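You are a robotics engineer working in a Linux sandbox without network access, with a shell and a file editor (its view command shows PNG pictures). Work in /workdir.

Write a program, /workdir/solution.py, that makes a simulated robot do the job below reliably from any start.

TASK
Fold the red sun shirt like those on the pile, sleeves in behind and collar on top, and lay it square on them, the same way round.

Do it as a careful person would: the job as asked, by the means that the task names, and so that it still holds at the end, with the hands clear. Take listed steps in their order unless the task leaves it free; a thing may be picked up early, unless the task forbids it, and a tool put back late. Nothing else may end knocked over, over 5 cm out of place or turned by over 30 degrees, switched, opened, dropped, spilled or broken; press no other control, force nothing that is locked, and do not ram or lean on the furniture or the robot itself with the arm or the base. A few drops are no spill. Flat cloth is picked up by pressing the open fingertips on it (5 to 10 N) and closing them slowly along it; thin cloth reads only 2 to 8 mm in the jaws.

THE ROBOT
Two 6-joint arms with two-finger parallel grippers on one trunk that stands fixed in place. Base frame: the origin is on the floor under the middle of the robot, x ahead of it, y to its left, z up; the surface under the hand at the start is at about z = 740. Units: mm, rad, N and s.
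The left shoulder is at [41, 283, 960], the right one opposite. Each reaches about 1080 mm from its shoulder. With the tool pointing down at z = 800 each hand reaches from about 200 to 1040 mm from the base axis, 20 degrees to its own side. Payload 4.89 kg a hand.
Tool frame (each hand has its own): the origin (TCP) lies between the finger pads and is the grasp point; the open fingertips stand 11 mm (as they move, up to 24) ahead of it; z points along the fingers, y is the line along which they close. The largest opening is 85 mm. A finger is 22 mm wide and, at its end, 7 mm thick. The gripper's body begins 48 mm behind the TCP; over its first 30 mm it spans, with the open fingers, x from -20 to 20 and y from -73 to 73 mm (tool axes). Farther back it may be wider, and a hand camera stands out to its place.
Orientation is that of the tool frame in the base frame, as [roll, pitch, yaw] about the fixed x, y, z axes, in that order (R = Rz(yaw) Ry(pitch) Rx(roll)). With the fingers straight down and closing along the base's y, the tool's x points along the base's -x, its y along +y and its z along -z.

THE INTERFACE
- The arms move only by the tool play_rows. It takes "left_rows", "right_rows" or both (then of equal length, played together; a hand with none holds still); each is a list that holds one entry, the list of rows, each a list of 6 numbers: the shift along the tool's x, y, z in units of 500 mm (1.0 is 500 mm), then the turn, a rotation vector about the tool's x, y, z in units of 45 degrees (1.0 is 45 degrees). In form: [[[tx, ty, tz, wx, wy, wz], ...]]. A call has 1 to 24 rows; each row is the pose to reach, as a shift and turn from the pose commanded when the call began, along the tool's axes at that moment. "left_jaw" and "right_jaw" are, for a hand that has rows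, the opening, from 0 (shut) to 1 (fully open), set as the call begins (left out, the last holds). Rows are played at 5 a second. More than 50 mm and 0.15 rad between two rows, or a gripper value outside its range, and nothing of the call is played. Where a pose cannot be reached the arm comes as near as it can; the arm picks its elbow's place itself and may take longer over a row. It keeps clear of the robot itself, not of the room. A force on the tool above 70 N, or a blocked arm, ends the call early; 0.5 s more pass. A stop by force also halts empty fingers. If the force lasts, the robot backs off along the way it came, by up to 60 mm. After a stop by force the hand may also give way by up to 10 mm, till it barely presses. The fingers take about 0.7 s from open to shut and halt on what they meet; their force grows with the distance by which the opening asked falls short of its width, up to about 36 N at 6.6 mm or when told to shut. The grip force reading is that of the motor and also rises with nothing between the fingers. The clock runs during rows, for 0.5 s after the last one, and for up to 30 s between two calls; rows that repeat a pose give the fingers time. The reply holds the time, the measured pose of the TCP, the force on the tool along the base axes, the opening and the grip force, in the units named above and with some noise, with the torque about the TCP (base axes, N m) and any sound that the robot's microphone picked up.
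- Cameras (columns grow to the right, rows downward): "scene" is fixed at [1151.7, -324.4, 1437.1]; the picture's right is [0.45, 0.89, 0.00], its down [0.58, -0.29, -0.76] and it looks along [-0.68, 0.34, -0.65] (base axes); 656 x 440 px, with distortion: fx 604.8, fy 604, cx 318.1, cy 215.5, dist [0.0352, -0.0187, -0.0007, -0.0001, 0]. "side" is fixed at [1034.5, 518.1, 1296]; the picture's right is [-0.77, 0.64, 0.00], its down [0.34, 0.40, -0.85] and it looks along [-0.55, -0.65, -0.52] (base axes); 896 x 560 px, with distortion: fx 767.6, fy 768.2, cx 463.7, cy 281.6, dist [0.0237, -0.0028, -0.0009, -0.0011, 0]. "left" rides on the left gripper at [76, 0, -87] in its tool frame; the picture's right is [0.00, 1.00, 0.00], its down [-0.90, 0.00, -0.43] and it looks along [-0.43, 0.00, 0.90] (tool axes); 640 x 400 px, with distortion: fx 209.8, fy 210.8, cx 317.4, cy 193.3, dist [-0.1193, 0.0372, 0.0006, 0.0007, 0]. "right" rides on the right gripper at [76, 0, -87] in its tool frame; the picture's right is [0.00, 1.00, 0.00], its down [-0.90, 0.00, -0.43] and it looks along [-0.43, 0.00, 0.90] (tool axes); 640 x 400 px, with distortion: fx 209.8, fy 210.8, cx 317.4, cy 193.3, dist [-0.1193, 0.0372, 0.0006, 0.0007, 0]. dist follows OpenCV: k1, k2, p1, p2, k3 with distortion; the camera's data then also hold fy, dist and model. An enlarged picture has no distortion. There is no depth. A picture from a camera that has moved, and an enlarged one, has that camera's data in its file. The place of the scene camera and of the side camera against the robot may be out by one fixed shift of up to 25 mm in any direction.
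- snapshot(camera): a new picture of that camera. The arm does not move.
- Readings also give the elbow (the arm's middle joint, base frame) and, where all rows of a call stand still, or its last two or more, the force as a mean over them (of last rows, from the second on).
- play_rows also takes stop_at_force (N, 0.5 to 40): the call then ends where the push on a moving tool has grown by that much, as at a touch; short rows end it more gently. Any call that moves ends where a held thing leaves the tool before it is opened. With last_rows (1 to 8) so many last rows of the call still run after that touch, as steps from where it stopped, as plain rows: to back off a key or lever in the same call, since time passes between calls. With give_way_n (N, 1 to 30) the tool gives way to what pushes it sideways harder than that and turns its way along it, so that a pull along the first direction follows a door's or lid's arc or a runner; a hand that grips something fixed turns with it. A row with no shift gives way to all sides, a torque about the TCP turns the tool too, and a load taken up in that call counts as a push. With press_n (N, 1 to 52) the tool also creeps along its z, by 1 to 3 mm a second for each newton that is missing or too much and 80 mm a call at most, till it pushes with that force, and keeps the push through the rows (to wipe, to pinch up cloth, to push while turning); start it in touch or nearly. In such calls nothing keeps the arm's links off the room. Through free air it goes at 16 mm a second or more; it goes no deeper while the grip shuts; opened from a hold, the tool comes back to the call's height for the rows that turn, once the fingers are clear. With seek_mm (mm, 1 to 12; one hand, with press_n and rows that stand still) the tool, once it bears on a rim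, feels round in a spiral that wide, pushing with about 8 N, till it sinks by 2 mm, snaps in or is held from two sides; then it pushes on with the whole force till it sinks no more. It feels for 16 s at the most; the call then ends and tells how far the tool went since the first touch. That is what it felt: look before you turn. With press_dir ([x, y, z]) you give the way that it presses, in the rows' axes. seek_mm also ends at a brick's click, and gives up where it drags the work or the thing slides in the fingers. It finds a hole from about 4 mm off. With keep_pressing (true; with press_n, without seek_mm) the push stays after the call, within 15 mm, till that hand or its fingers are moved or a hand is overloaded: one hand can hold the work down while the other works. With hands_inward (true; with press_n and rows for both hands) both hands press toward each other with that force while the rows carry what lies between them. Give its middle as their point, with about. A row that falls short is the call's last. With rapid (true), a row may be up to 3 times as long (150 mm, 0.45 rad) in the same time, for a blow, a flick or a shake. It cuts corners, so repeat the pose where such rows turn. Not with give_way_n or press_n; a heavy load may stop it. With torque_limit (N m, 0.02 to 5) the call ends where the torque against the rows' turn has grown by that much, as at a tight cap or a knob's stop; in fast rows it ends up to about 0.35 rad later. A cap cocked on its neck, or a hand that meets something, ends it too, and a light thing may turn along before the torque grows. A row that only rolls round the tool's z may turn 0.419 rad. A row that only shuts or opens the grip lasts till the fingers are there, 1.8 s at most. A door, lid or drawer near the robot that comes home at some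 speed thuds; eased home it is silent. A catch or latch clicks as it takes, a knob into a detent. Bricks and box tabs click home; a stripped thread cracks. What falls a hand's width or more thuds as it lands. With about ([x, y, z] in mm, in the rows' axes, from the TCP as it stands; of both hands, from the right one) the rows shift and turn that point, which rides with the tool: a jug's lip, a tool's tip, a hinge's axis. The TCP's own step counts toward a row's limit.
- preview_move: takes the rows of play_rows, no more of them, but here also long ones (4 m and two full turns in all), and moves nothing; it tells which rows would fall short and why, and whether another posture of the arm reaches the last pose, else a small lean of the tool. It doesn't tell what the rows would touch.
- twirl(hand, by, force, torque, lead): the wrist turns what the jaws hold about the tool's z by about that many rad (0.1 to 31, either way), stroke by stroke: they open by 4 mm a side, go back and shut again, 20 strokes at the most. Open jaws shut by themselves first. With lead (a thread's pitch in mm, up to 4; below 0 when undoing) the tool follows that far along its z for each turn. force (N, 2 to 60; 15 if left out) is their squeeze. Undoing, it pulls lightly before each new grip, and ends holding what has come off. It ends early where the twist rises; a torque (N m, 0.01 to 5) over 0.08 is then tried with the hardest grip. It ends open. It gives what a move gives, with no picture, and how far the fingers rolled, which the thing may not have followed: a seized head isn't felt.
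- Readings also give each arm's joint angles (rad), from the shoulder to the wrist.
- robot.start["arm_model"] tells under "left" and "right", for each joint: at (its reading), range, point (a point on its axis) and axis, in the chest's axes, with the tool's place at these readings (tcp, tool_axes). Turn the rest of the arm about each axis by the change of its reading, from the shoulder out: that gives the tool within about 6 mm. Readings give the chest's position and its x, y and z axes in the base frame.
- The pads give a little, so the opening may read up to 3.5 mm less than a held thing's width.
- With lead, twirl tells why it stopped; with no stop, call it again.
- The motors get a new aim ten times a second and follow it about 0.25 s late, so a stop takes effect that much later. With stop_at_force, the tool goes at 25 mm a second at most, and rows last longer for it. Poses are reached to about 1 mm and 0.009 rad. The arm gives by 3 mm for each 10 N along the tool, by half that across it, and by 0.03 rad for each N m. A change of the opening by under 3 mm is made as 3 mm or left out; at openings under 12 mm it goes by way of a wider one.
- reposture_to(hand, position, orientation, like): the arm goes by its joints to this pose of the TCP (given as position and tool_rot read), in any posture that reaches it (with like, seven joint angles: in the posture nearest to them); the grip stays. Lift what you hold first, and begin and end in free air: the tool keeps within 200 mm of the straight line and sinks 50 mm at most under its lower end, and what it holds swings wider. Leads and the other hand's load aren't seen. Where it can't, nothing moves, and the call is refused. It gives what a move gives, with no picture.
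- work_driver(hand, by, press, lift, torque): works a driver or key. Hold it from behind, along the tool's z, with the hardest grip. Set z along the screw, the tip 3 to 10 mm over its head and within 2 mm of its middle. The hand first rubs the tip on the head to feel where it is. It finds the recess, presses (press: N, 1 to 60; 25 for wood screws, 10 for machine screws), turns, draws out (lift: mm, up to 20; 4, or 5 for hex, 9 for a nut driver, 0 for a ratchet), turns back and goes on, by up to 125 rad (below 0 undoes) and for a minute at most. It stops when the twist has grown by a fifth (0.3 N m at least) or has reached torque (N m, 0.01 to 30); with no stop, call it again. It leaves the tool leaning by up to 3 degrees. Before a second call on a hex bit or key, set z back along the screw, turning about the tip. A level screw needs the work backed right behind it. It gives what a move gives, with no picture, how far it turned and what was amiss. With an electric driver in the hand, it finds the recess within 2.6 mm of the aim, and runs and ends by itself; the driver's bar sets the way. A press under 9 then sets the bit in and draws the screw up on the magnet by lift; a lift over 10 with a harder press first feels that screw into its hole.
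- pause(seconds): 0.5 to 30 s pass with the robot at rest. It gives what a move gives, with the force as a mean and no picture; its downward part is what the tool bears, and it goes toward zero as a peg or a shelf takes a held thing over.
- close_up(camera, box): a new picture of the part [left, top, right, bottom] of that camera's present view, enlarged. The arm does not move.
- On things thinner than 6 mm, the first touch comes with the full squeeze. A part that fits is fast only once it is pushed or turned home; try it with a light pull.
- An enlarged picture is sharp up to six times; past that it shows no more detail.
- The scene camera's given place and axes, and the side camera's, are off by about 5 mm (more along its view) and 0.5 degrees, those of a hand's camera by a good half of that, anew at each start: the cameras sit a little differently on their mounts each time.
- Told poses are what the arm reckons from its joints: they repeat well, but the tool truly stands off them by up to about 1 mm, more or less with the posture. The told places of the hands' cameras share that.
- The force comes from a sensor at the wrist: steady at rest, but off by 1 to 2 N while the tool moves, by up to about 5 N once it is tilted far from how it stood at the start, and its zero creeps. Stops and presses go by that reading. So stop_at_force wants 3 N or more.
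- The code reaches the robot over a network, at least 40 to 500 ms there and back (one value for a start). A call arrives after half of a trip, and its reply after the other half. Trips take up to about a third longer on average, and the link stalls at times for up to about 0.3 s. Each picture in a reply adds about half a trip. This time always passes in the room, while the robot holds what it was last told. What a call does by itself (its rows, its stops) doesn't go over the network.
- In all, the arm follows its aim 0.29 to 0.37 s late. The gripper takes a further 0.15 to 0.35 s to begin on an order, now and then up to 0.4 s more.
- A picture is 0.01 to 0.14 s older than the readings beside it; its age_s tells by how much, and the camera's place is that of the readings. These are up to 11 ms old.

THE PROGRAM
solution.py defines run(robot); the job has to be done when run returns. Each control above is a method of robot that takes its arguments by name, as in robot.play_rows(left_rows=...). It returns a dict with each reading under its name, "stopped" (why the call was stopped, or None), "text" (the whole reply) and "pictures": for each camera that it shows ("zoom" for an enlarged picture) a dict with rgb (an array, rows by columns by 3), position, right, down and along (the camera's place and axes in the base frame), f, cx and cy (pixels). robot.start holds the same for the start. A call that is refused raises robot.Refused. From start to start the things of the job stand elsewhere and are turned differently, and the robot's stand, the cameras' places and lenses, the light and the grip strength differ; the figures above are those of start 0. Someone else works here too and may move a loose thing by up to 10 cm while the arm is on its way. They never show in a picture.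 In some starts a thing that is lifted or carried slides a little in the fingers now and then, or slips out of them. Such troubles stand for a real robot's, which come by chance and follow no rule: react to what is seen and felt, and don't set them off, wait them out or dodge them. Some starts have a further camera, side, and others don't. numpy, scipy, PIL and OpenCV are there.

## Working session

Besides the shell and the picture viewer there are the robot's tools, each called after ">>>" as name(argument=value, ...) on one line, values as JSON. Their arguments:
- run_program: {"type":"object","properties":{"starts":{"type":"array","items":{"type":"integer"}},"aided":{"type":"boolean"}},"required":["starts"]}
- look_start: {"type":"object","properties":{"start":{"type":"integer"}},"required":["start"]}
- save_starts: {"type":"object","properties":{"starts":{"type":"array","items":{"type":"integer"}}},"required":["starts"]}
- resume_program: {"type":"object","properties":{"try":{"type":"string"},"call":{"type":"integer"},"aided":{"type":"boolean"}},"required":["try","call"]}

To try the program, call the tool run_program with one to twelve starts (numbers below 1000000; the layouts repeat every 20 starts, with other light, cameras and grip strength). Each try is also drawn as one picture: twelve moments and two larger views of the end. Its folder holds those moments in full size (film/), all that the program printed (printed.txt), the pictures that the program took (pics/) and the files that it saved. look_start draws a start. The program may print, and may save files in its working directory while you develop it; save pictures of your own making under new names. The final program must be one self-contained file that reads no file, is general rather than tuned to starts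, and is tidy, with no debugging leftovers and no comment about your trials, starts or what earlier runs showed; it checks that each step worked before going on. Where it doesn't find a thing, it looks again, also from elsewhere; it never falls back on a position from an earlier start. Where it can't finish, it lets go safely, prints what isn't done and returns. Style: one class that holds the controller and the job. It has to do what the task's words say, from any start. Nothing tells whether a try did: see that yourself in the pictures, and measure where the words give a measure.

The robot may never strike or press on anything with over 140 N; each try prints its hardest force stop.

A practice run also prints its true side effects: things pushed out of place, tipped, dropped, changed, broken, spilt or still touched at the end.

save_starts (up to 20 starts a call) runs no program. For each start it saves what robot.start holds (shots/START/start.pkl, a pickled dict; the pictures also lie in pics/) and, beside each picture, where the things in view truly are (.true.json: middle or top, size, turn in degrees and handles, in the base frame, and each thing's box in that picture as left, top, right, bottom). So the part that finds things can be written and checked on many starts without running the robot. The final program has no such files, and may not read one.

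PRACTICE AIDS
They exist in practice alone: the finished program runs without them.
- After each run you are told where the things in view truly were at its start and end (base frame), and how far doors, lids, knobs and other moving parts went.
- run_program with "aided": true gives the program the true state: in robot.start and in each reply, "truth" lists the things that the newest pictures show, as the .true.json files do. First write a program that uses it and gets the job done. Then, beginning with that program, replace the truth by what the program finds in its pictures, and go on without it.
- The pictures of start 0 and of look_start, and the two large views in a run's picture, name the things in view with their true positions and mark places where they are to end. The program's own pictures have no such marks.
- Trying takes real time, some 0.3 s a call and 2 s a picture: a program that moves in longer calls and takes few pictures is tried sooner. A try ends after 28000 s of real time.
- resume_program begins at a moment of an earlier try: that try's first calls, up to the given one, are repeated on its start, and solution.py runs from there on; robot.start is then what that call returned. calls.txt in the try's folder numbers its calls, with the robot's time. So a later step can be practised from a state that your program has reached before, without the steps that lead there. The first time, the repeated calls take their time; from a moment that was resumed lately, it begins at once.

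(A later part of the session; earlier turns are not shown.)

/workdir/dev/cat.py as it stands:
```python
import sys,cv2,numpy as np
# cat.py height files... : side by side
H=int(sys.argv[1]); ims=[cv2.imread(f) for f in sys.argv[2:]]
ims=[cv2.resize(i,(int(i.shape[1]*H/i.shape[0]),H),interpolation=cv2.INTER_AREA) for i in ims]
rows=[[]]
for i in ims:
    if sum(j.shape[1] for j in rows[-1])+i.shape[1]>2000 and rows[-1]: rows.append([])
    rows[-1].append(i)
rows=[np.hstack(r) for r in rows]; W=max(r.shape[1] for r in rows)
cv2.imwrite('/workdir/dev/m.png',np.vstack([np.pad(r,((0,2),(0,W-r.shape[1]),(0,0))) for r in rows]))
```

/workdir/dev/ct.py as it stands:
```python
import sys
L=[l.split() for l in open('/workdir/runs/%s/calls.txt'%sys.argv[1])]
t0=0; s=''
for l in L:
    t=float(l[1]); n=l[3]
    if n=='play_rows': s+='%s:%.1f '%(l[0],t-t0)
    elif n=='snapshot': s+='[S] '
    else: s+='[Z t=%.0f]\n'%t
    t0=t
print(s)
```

View /workdir/dev/m.png

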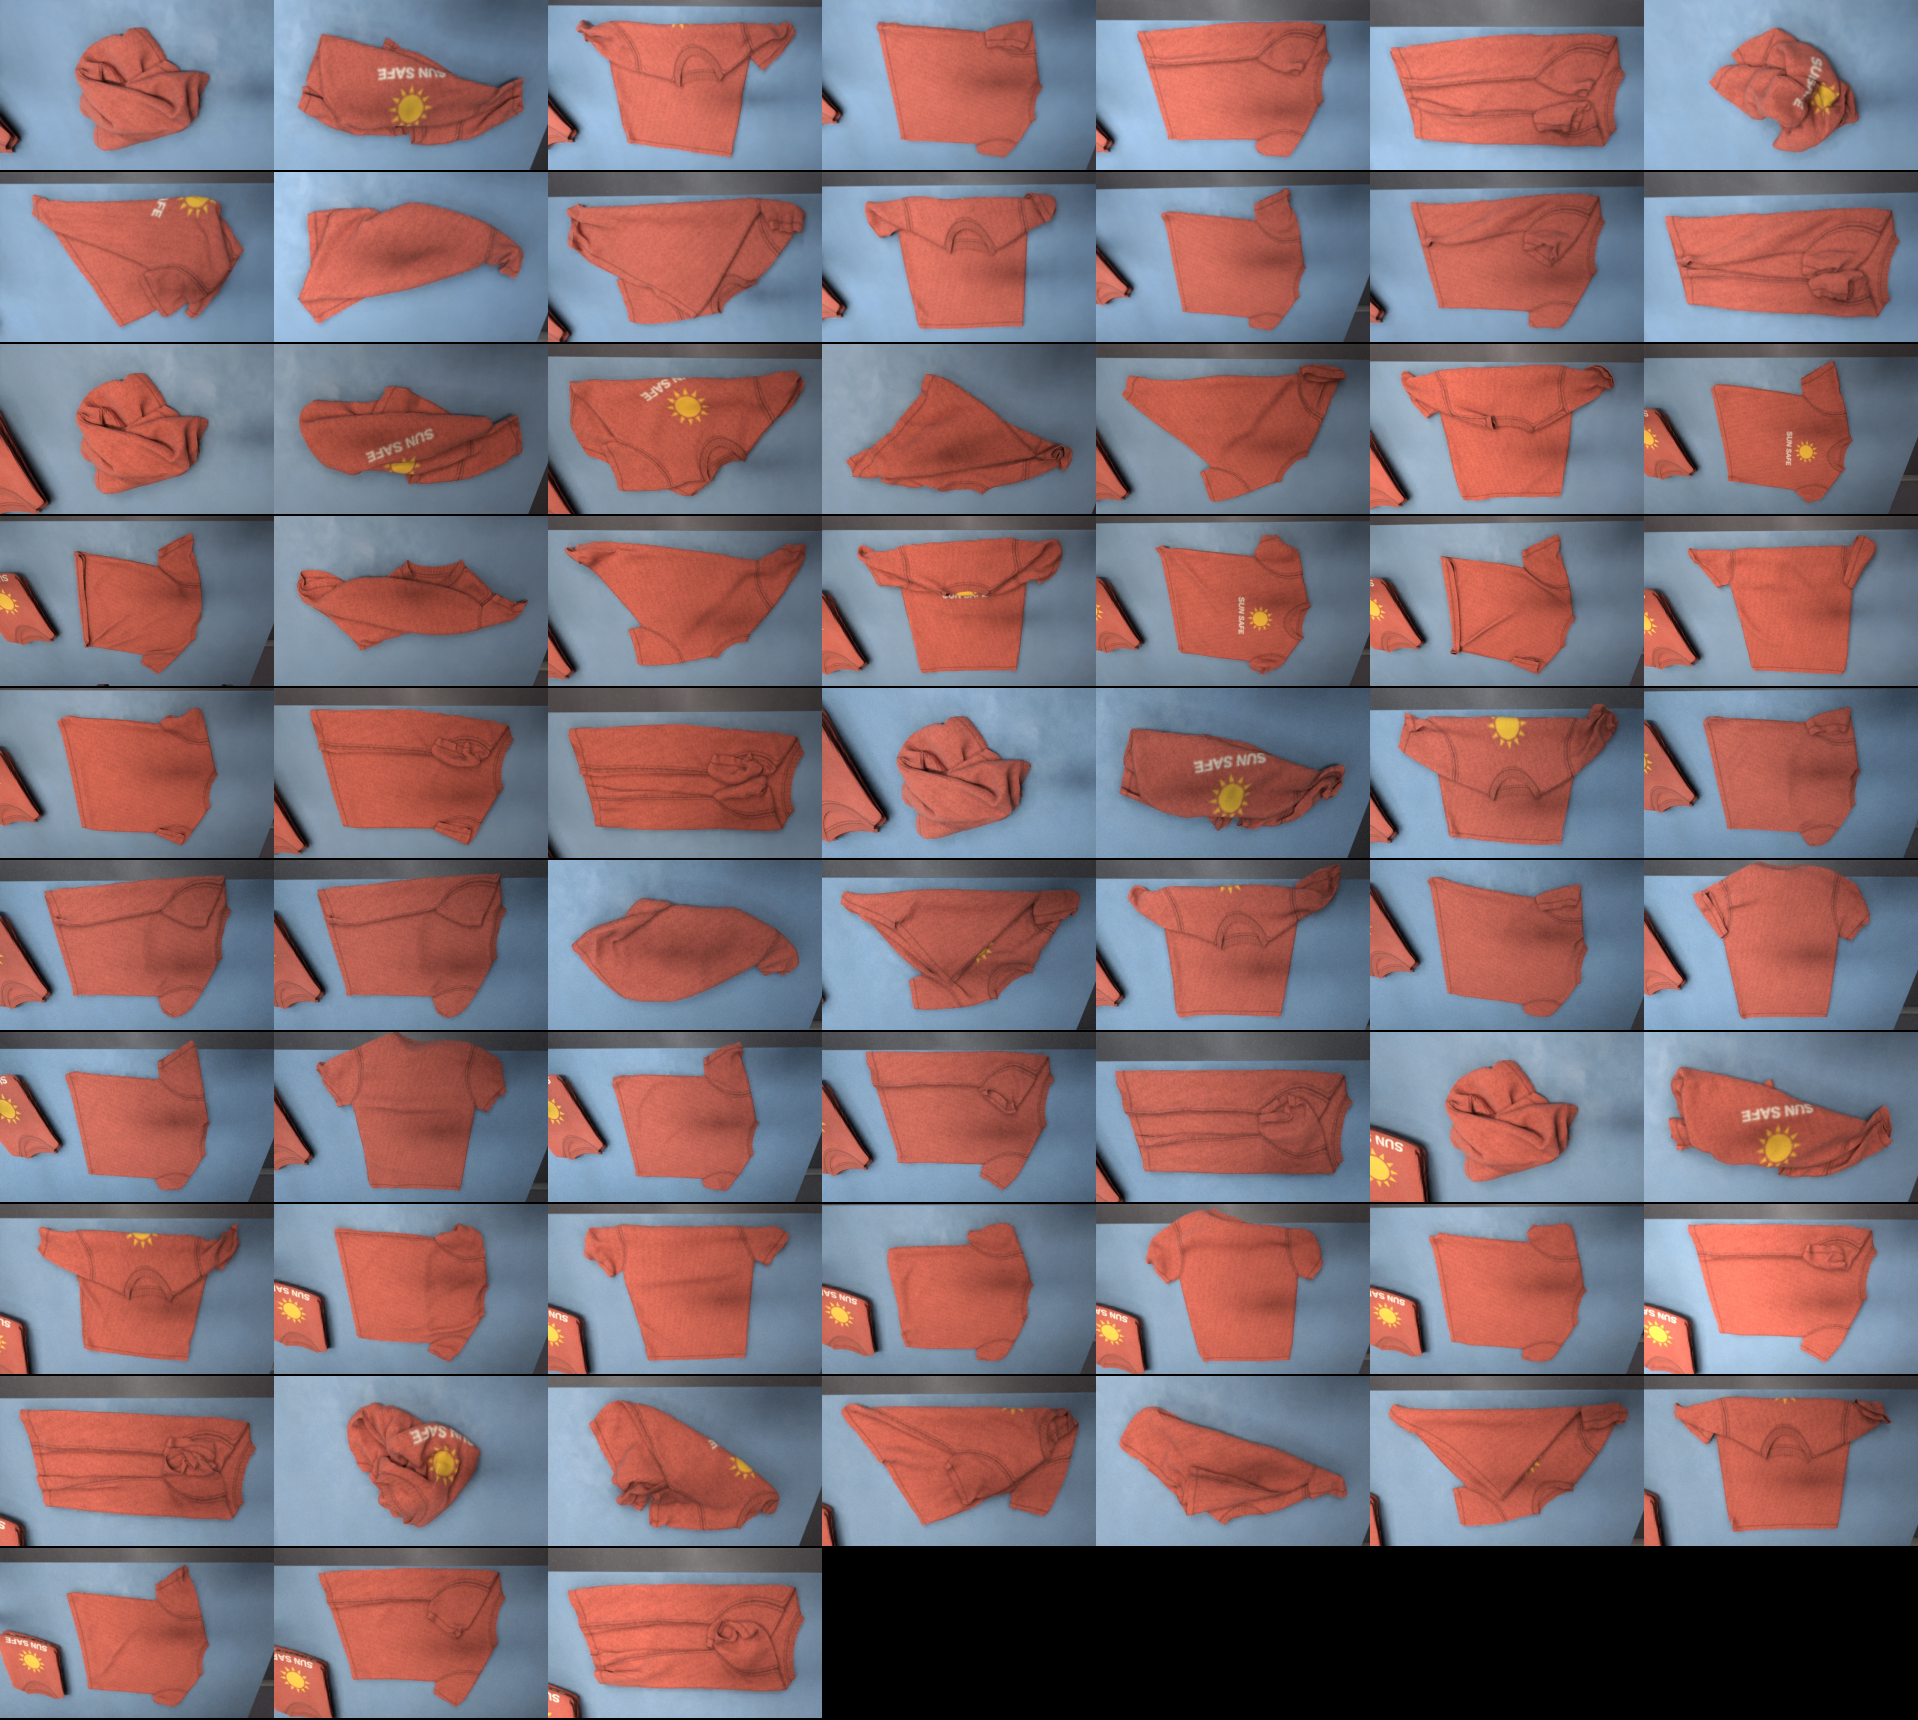

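```bash
cd /workdir && for s in 502 505 509 510 515 518; do echo "== $s"; python3 dev/ct.py 053_start$s | cut -c1-260 | head -9; done; cmp solution.py runs/053_start500/solution.py && echo same; grep -n "open(\|pickle\|truth\|# dev\|import " solution.py; python3 dev/cat.py 170 $(for s in 502 505 509 510 511 513 515 518; do ls runs/053_start$s/pics/*zoom.png | sort -V; done)
```

```text
== 502
1:2.0 [S] [S] 4:1.7 [S] 6:1.6 [S] 8:2.2 9:2.0 10:1.1 11:1.9 12:1.6 [S] [Z t=15]
15:3.5 16:1.2 17:2.5 18:2.3 19:2.6 20:0.9 21:2.3 22:2.2 23:5.6 24:2.9 25:1.7 26:1.1 27:2.8 [S] [Z t=46]
30:4.2 31:2.0 32:2.0 33:5.9 34:2.6 35:0.9 36:1.9 37:2.3 38:2.0 39:2.3 40:4.4 41:3.3 42:5.7 43:2.2 44:1.8 45:1.3 46:2.9 [S] [Z t=94]
49:4.1 50:2.0 51:2.1 52:2.1 53:1.9 54:2.2 55:3.1 56:2.0 57:6.8 58:6.5 59:2.6 60:2.7 61:2.0 62:4.4 [S] [Z t=139]
65:4.4 66:1.1 67:2.0 68:5.9 69:2.1 70:5.9 71:2.8 72:1.7 73:1.1 74:3.8 75:2.9 76:3.0 77:1.1 78:2.5 79:1.2 80:2.7 [S] [Z t=184]
83:4.3 84:1.1 85:2.0 86:2.1 87:2.1 88:5.9 89:3.6 90:1.7 91:1.1 92:3.8 [S] [Z t=212]
95:3.1 96:1.1 97:2.2 98:2.1 99:2.5 100:1.7 101:5.6 102:1.7 103:1.2 104:4.4 [S] 106:3.8 [S] 108:1.7 [S] 110:3.4 111:2.9 112:1.1 113:2.6 114:1.1 115:1.9 [S] 117:1.6 [S] 119:1.4 [S] 121:2.0 [S] 123:3.2 [S] 125:4.1 126:1.2 127:2.2 128:1.9 129:2.2 130:2.2 131:5.9 1
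== 505
1:2.4 [S] [S] 4:1.8 [S] 6:1.8 [S] 8:2.4 9:1.8 10:1.2 11:2.2 12:1.6 [S] [Z t=17]
15:3.3 16:1.2 17:2.6 18:2.2 19:5.6 20:3.0 21:1.8 22:1.2 23:2.9 [S] [Z t=41]
26:4.7 27:2.0 28:2.2 29:2.8 30:2.1 31:1.8 32:4.5 33:2.4 34:5.7 35:1.6 36:2.6 37:1.4 38:2.9 [S] [Z t=78]
41:3.4 42:1.2 43:2.1 44:2.2 45:2.1 46:6.0 47:3.4 48:2.1 49:6.0 50:5.8 51:2.1 52:1.8 53:1.3 54:4.4 [S] [Z t=123]
57:4.4 58:1.2 59:2.2 60:6.0 61:2.2 62:1.8 63:3.4 64:1.9 65:1.1 66:3.9 67:3.0 68:3.0 69:1.2 70:2.6 71:1.4 72:3.7 [S] [Z t=166]
75:5.4 76:1.3 77:2.1 78:6.0 79:2.2 80:1.8 81:4.5 82:1.8 83:1.2 84:4.0 [S] [Z t=197]
87:3.2 88:1.2 89:2.4 90:2.0 91:2.5 92:2.2 93:5.8 94:1.8 95:1.3 96:4.7 [S] 98:3.6 [S] 100:1.8 [S] 102:2.6 103:3.0 104:1.2 105:2.6 106:1.2 107:2.0 [S] 109:1.7 [S] 111:1.5 [S] 113:2.1 [S] 115:4.6 [S] 117:5.3 118:2.1 119:2.3 120:2.2 121:2.4 122:2.0 123:5.9 124:3.2
== 509
1:1.9 [S] [S] 4:1.4 [S] 6:1.7 [S] 8:2.9 9:2.2 10:1.1 11:1.9 12:1.6 [S] [Z t=16]
15:3.1 16:1.1 17:2.6 18:1.7 19:5.7 20:3.0 21:1.7 22:1.2 23:2.7 [S] [Z t=39]
26:3.7 27:1.1 28:2.1 29:5.9 30:2.6 31:0.9 32:2.0 33:2.3 34:2.0 35:6.0 36:2.3 37:1.0 38:1.9 39:2.1 40:3.6 41:2.1 42:5.7 43:1.2 44:1.5 45:1.4 46:2.9 [S] [Z t=94]
49:3.4 50:1.2 51:2.2 52:2.1 53:2.1 54:2.9 55:3.3 56:1.6 57:6.7 58:5.5 59:2.9 60:1.7 61:1.3 62:4.5 [S] [Z t=135]
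65:4.3 66:2.0 67:2.2 68:2.3 69:2.1 70:5.9 71:3.7 72:1.8 73:1.1 74:3.7 75:3.0 76:3.0 77:1.1 78:2.5 79:1.1 80:3.6 [S] [Z t=179]
83:5.2 84:1.9 85:2.0 86:5.9 87:2.1 88:2.4 89:5.0 90:1.5 91:1.1 92:3.8 [S] [Z t=210]
95:3.2 96:1.2 97:2.2 98:1.9 99:2.5 100:2.9 101:5.5 102:2.0 103:2.0 104:5.2 [S] 106:4.6 [S] 108:1.6 [S] 110:1.4 [S] 112:2.3 [S] 114:3.8 [S] 116:5.0 117:2.0 118:2.3 119:1.9 120:2.3 121:3.5 122:6.1 123:2.9 124:4.7 125:1.7 126:2.4 127:4.4 128:4.6 [S] 130:1.6 [S] 1
== 510
1:2.4 [S] [S] 4:1.7 [S] 6:1.6 [S] 8:2.3 9:1.9 10:1.1 11:2.1 12:2.0 [S] [Z t=16]
15:3.6 16:1.1 17:2.5 18:2.3 19:5.6 20:2.9 21:1.7 22:1.2 23:2.9 [S] [Z t=40]
26:4.5 27:2.1 28:1.8 29:2.6 30:1.9 31:2.3 32:3.5 33:2.6 34:5.6 35:1.8 36:1.7 37:1.3 38:2.9 [S] [Z t=75]
41:4.2 42:2.1 43:2.0 44:2.5 45:2.1 46:2.1 47:3.4 48:1.9 49:6.2 50:5.5 51:2.6 52:1.8 53:1.3 54:5.2 [S] [Z t=118]
57:4.6 58:1.1 59:2.0 60:1.9 61:2.0 62:2.0 63:3.7 64:1.8 65:1.1 66:3.8 67:2.9 68:2.9 69:1.1 70:2.5 71:1.3 72:2.9 [S] [Z t=156]
75:4.3 76:1.1 77:1.9 78:2.6 79:2.1 80:5.9 81:4.1 82:1.8 83:1.1 84:3.9 [S] [Z t=185]
87:4.0 88:1.1 89:2.2 90:2.1 91:2.5 92:2.1 93:5.5 94:1.8 95:1.4 96:4.4 [S] 98:3.8 [S] 100:1.6 [S] 102:2.5 103:2.9 104:1.1 105:2.5 106:1.1 107:2.0 [S] 109:1.6 [S] 111:2.3 [S] 113:2.9 [S] 115:4.6 [S] 117:4.3 118:1.1 119:2.2 120:2.8 121:2.3 122:3.3 123:5.8 124:3.3
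== 515
1:2.0 [S] [S] 4:1.9 [S] 6:1.9 [S] 8:2.6 9:2.2 10:1.3 11:2.4 12:1.7 [S] [Z t=18]
15:3.9 16:1.3 17:2.7 18:2.3 19:5.9 20:3.1 21:1.9 22:1.3 23:2.9 [S] [Z t=44]
26:3.6 27:1.3 28:2.3 29:2.9 30:2.3 31:2.3 32:3.8 33:3.4 34:5.9 35:1.5 36:1.9 37:1.7 38:3.0 [S] [Z t=81]
41:4.0 42:1.3 43:2.2 44:2.5 45:2.2 46:6.1 47:2.4 48:1.1 49:2.1 50:6.1 51:2.2 52:1.1 53:2.0 54:2.1 55:4.1 56:2.7 57:5.8 58:1.9 59:1.9 60:1.5 61:3.1 [S] [Z t=140]
64:4.3 65:1.5 66:2.2 67:2.0 68:2.1 69:2.3 70:3.7 71:2.0 72:6.3 73:6.6 74:3.0 75:2.9 76:1.4 77:4.5 [S] [Z t=185]
80:5.5 81:1.3 82:2.2 83:2.1 84:2.2 85:1.8 86:3.8 87:1.7 88:1.5 89:4.0 90:3.0 91:3.1 92:1.3 93:2.8 94:1.3 95:3.8 [S] [Z t=228]
98:4.8 99:1.3 100:2.1 101:2.6 102:2.3 103:2.5 104:4.4 105:1.9 106:1.4 107:4.0 [S] [Z t=256]
110:3.4 111:1.5 112:2.3 113:2.3 114:2.7 115:2.1 116:6.7 117:1.9 118:1.3 119:4.6 [S] 121:4.7 [S] 123:1.9 [S] 125:2.5 126:3.0 127:1.3 128:2.8 129:1.3 130:2.1 [S] 132:1.9 [S] 134:1.6 [S] 136:2.3 [S] 138:4.2 [S] 140:4.3 141:1.4 142:2.4 143:3.0 144:2.4 145:2.5 146:
== 518
1:2.0 [S] [S] 4:1.8 [S] 6:1.7 [S] 8:2.4 9:2.3 10:1.2 11:2.2 12:1.6 [S] [Z t=17]
15:3.3 16:1.2 17:2.6 18:2.4 19:5.7 20:3.0 21:1.6 22:1.2 23:2.8 [S] [Z t=41]
26:3.9 27:1.2 28:2.1 29:2.8 30:2.1 31:6.0 32:2.5 33:0.9 34:2.0 35:6.0 36:2.0 37:1.0 38:2.0 39:2.9 40:3.8 41:2.3 42:5.7 43:1.9 44:2.2 45:1.5 46:3.1 [S] [Z t=100]
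49:3.3 50:1.2 51:2.2 52:6.0 53:2.0 54:1.0 55:2.0 56:6.0 57:2.2 58:1.0 59:2.1 60:6.0 61:2.1 62:2.2 63:3.5 64:2.1 65:6.8 66:6.5 67:2.0 68:1.8 69:2.1 70:4.4 [S] [Z t=169]
73:4.4 74:1.1 75:2.2 76:2.4 77:2.2 78:6.0 79:3.8 80:1.8 81:1.2 82:3.8 83:3.1 84:3.0 85:1.2 86:2.6 87:1.2 88:2.8 [S] [Z t=212]
91:5.3 92:1.2 93:2.1 94:2.2 95:2.2 96:1.6 97:3.6 98:1.8 99:2.1 100:3.8 [S] [Z t=239]
103:3.2 104:1.2 105:2.3 106:2.0 107:2.6 108:2.2 109:5.7 110:1.7 111:1.3 112:4.4 [S] 114:4.9 [S] 116:2.6 [S] 118:2.9 119:3.0 120:1.2 121:2.5 122:1.2 123:2.0 [S] 125:1.8 [S] 127:1.5 [S] 129:3.1 [S] 131:4.6 [S] 133:5.3 134:1.2 135:2.4 136:2.0 137:2.3 138:2.2 139:
same
12:from collections import namedtuple
13:from contextlib import suppress
15:import cv2
16:import numpy as np
17:from scipy import ndimage
18:from scipy.spatial.transform import Rotation
```

View /workdir/dev/m.png

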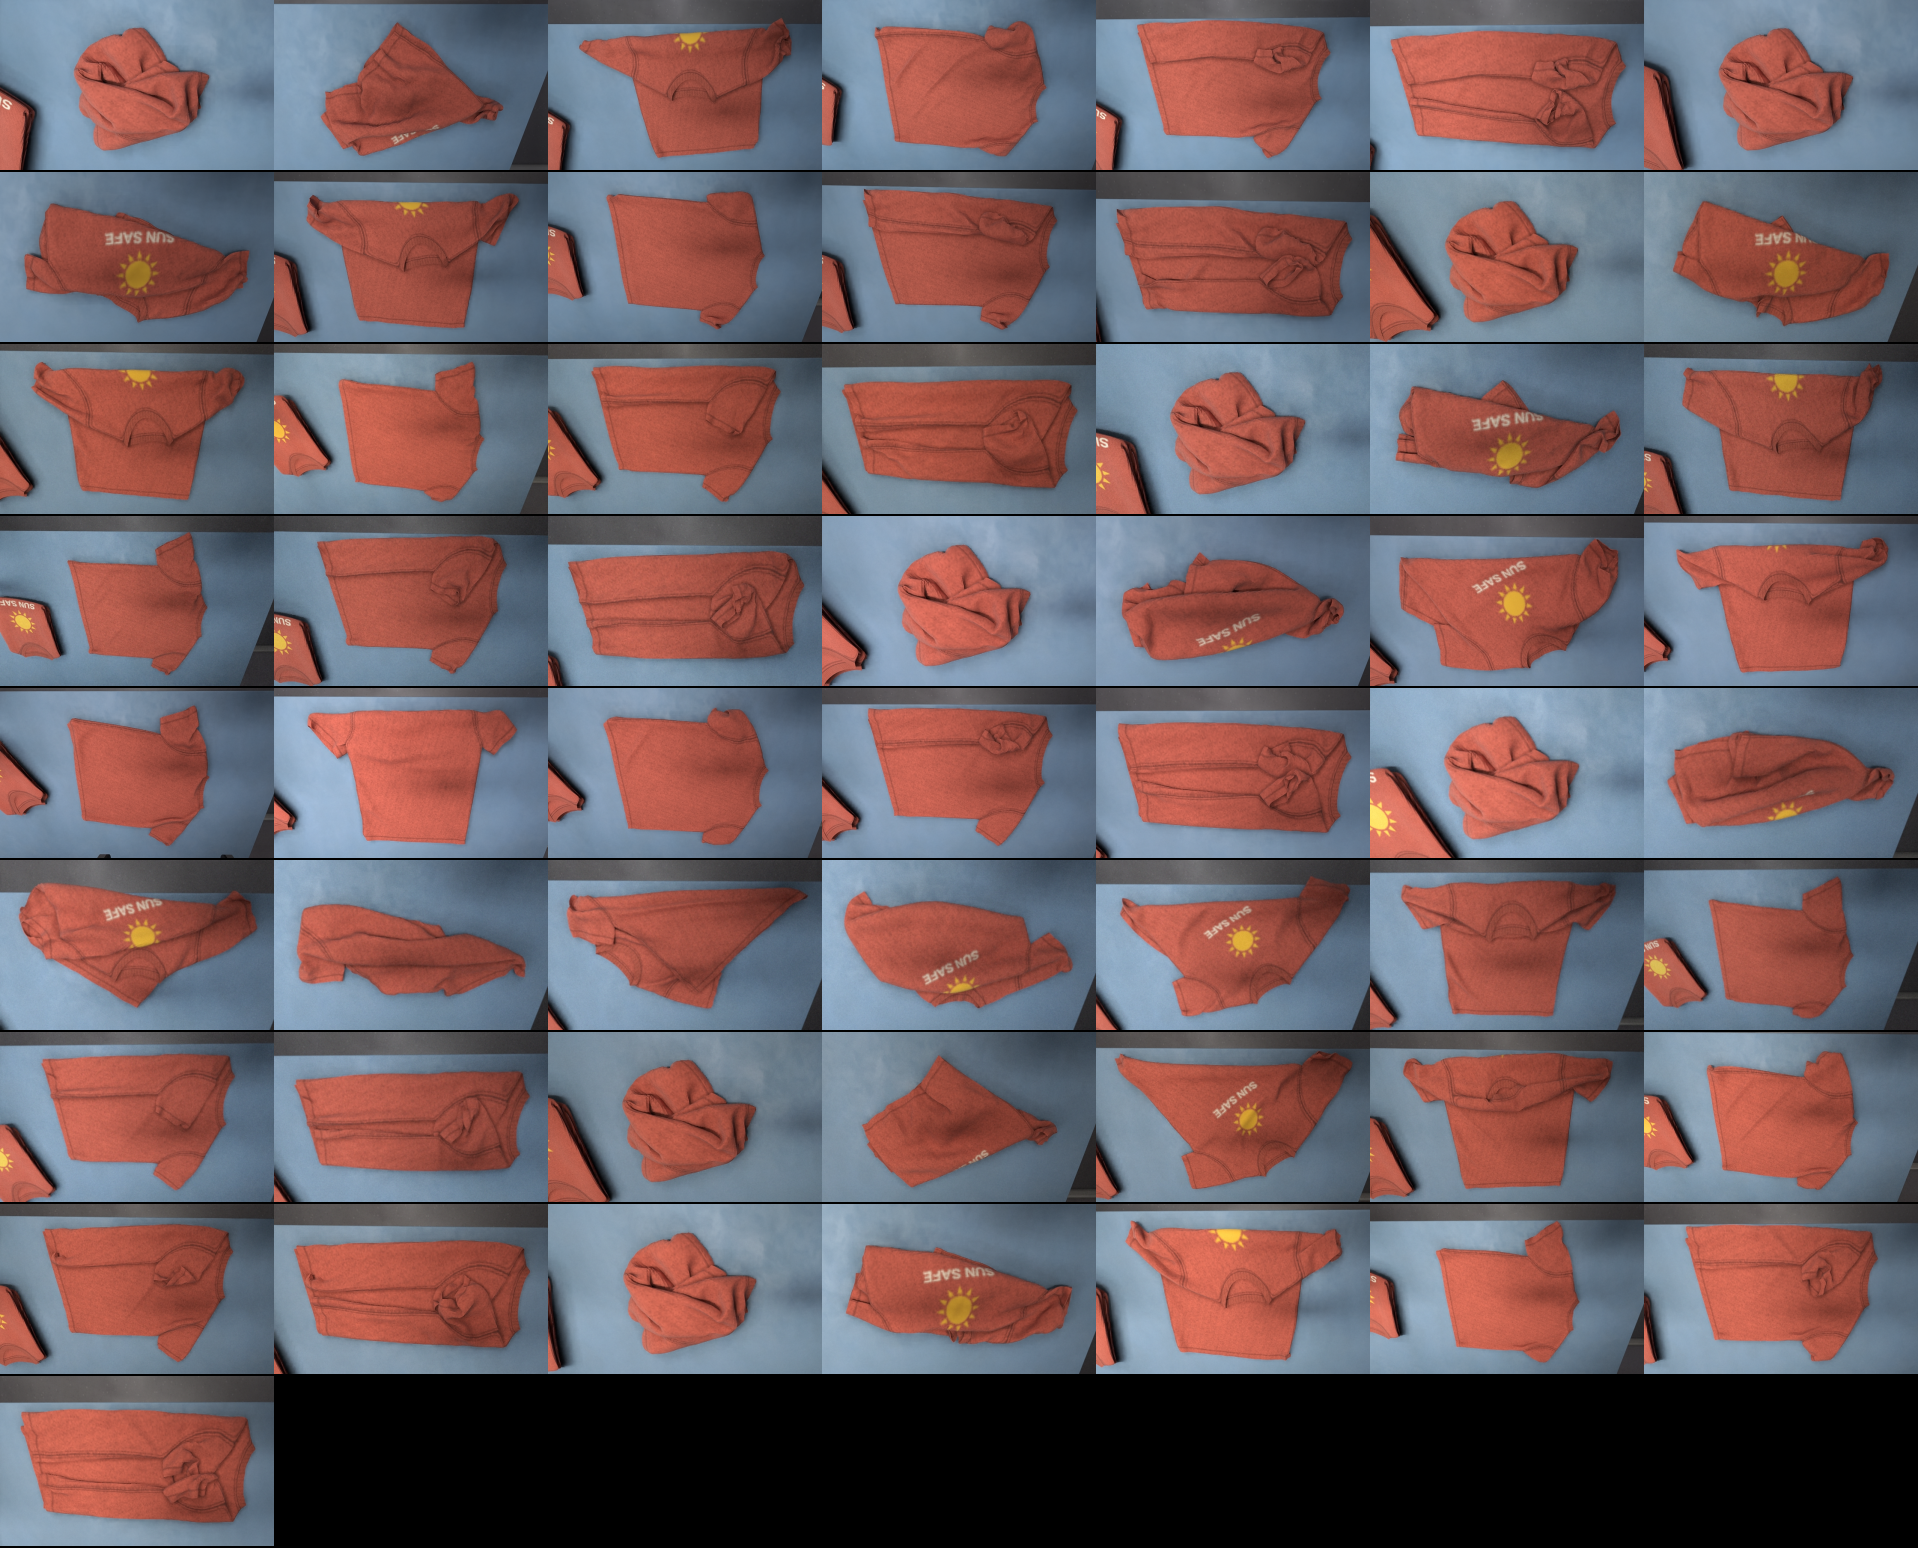

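```bash
cd /workdir && cmp solution.py final_053.py && echo "identical to tested version" && python3 -m py_compile solution.py && echo compiles && grep -nE "open\(|np\.load|pickle|imread|imwrite|truth" solution.py | head; wc -l solution.py
```

```text
identical to tested version
compiles
1285 solution.py
```

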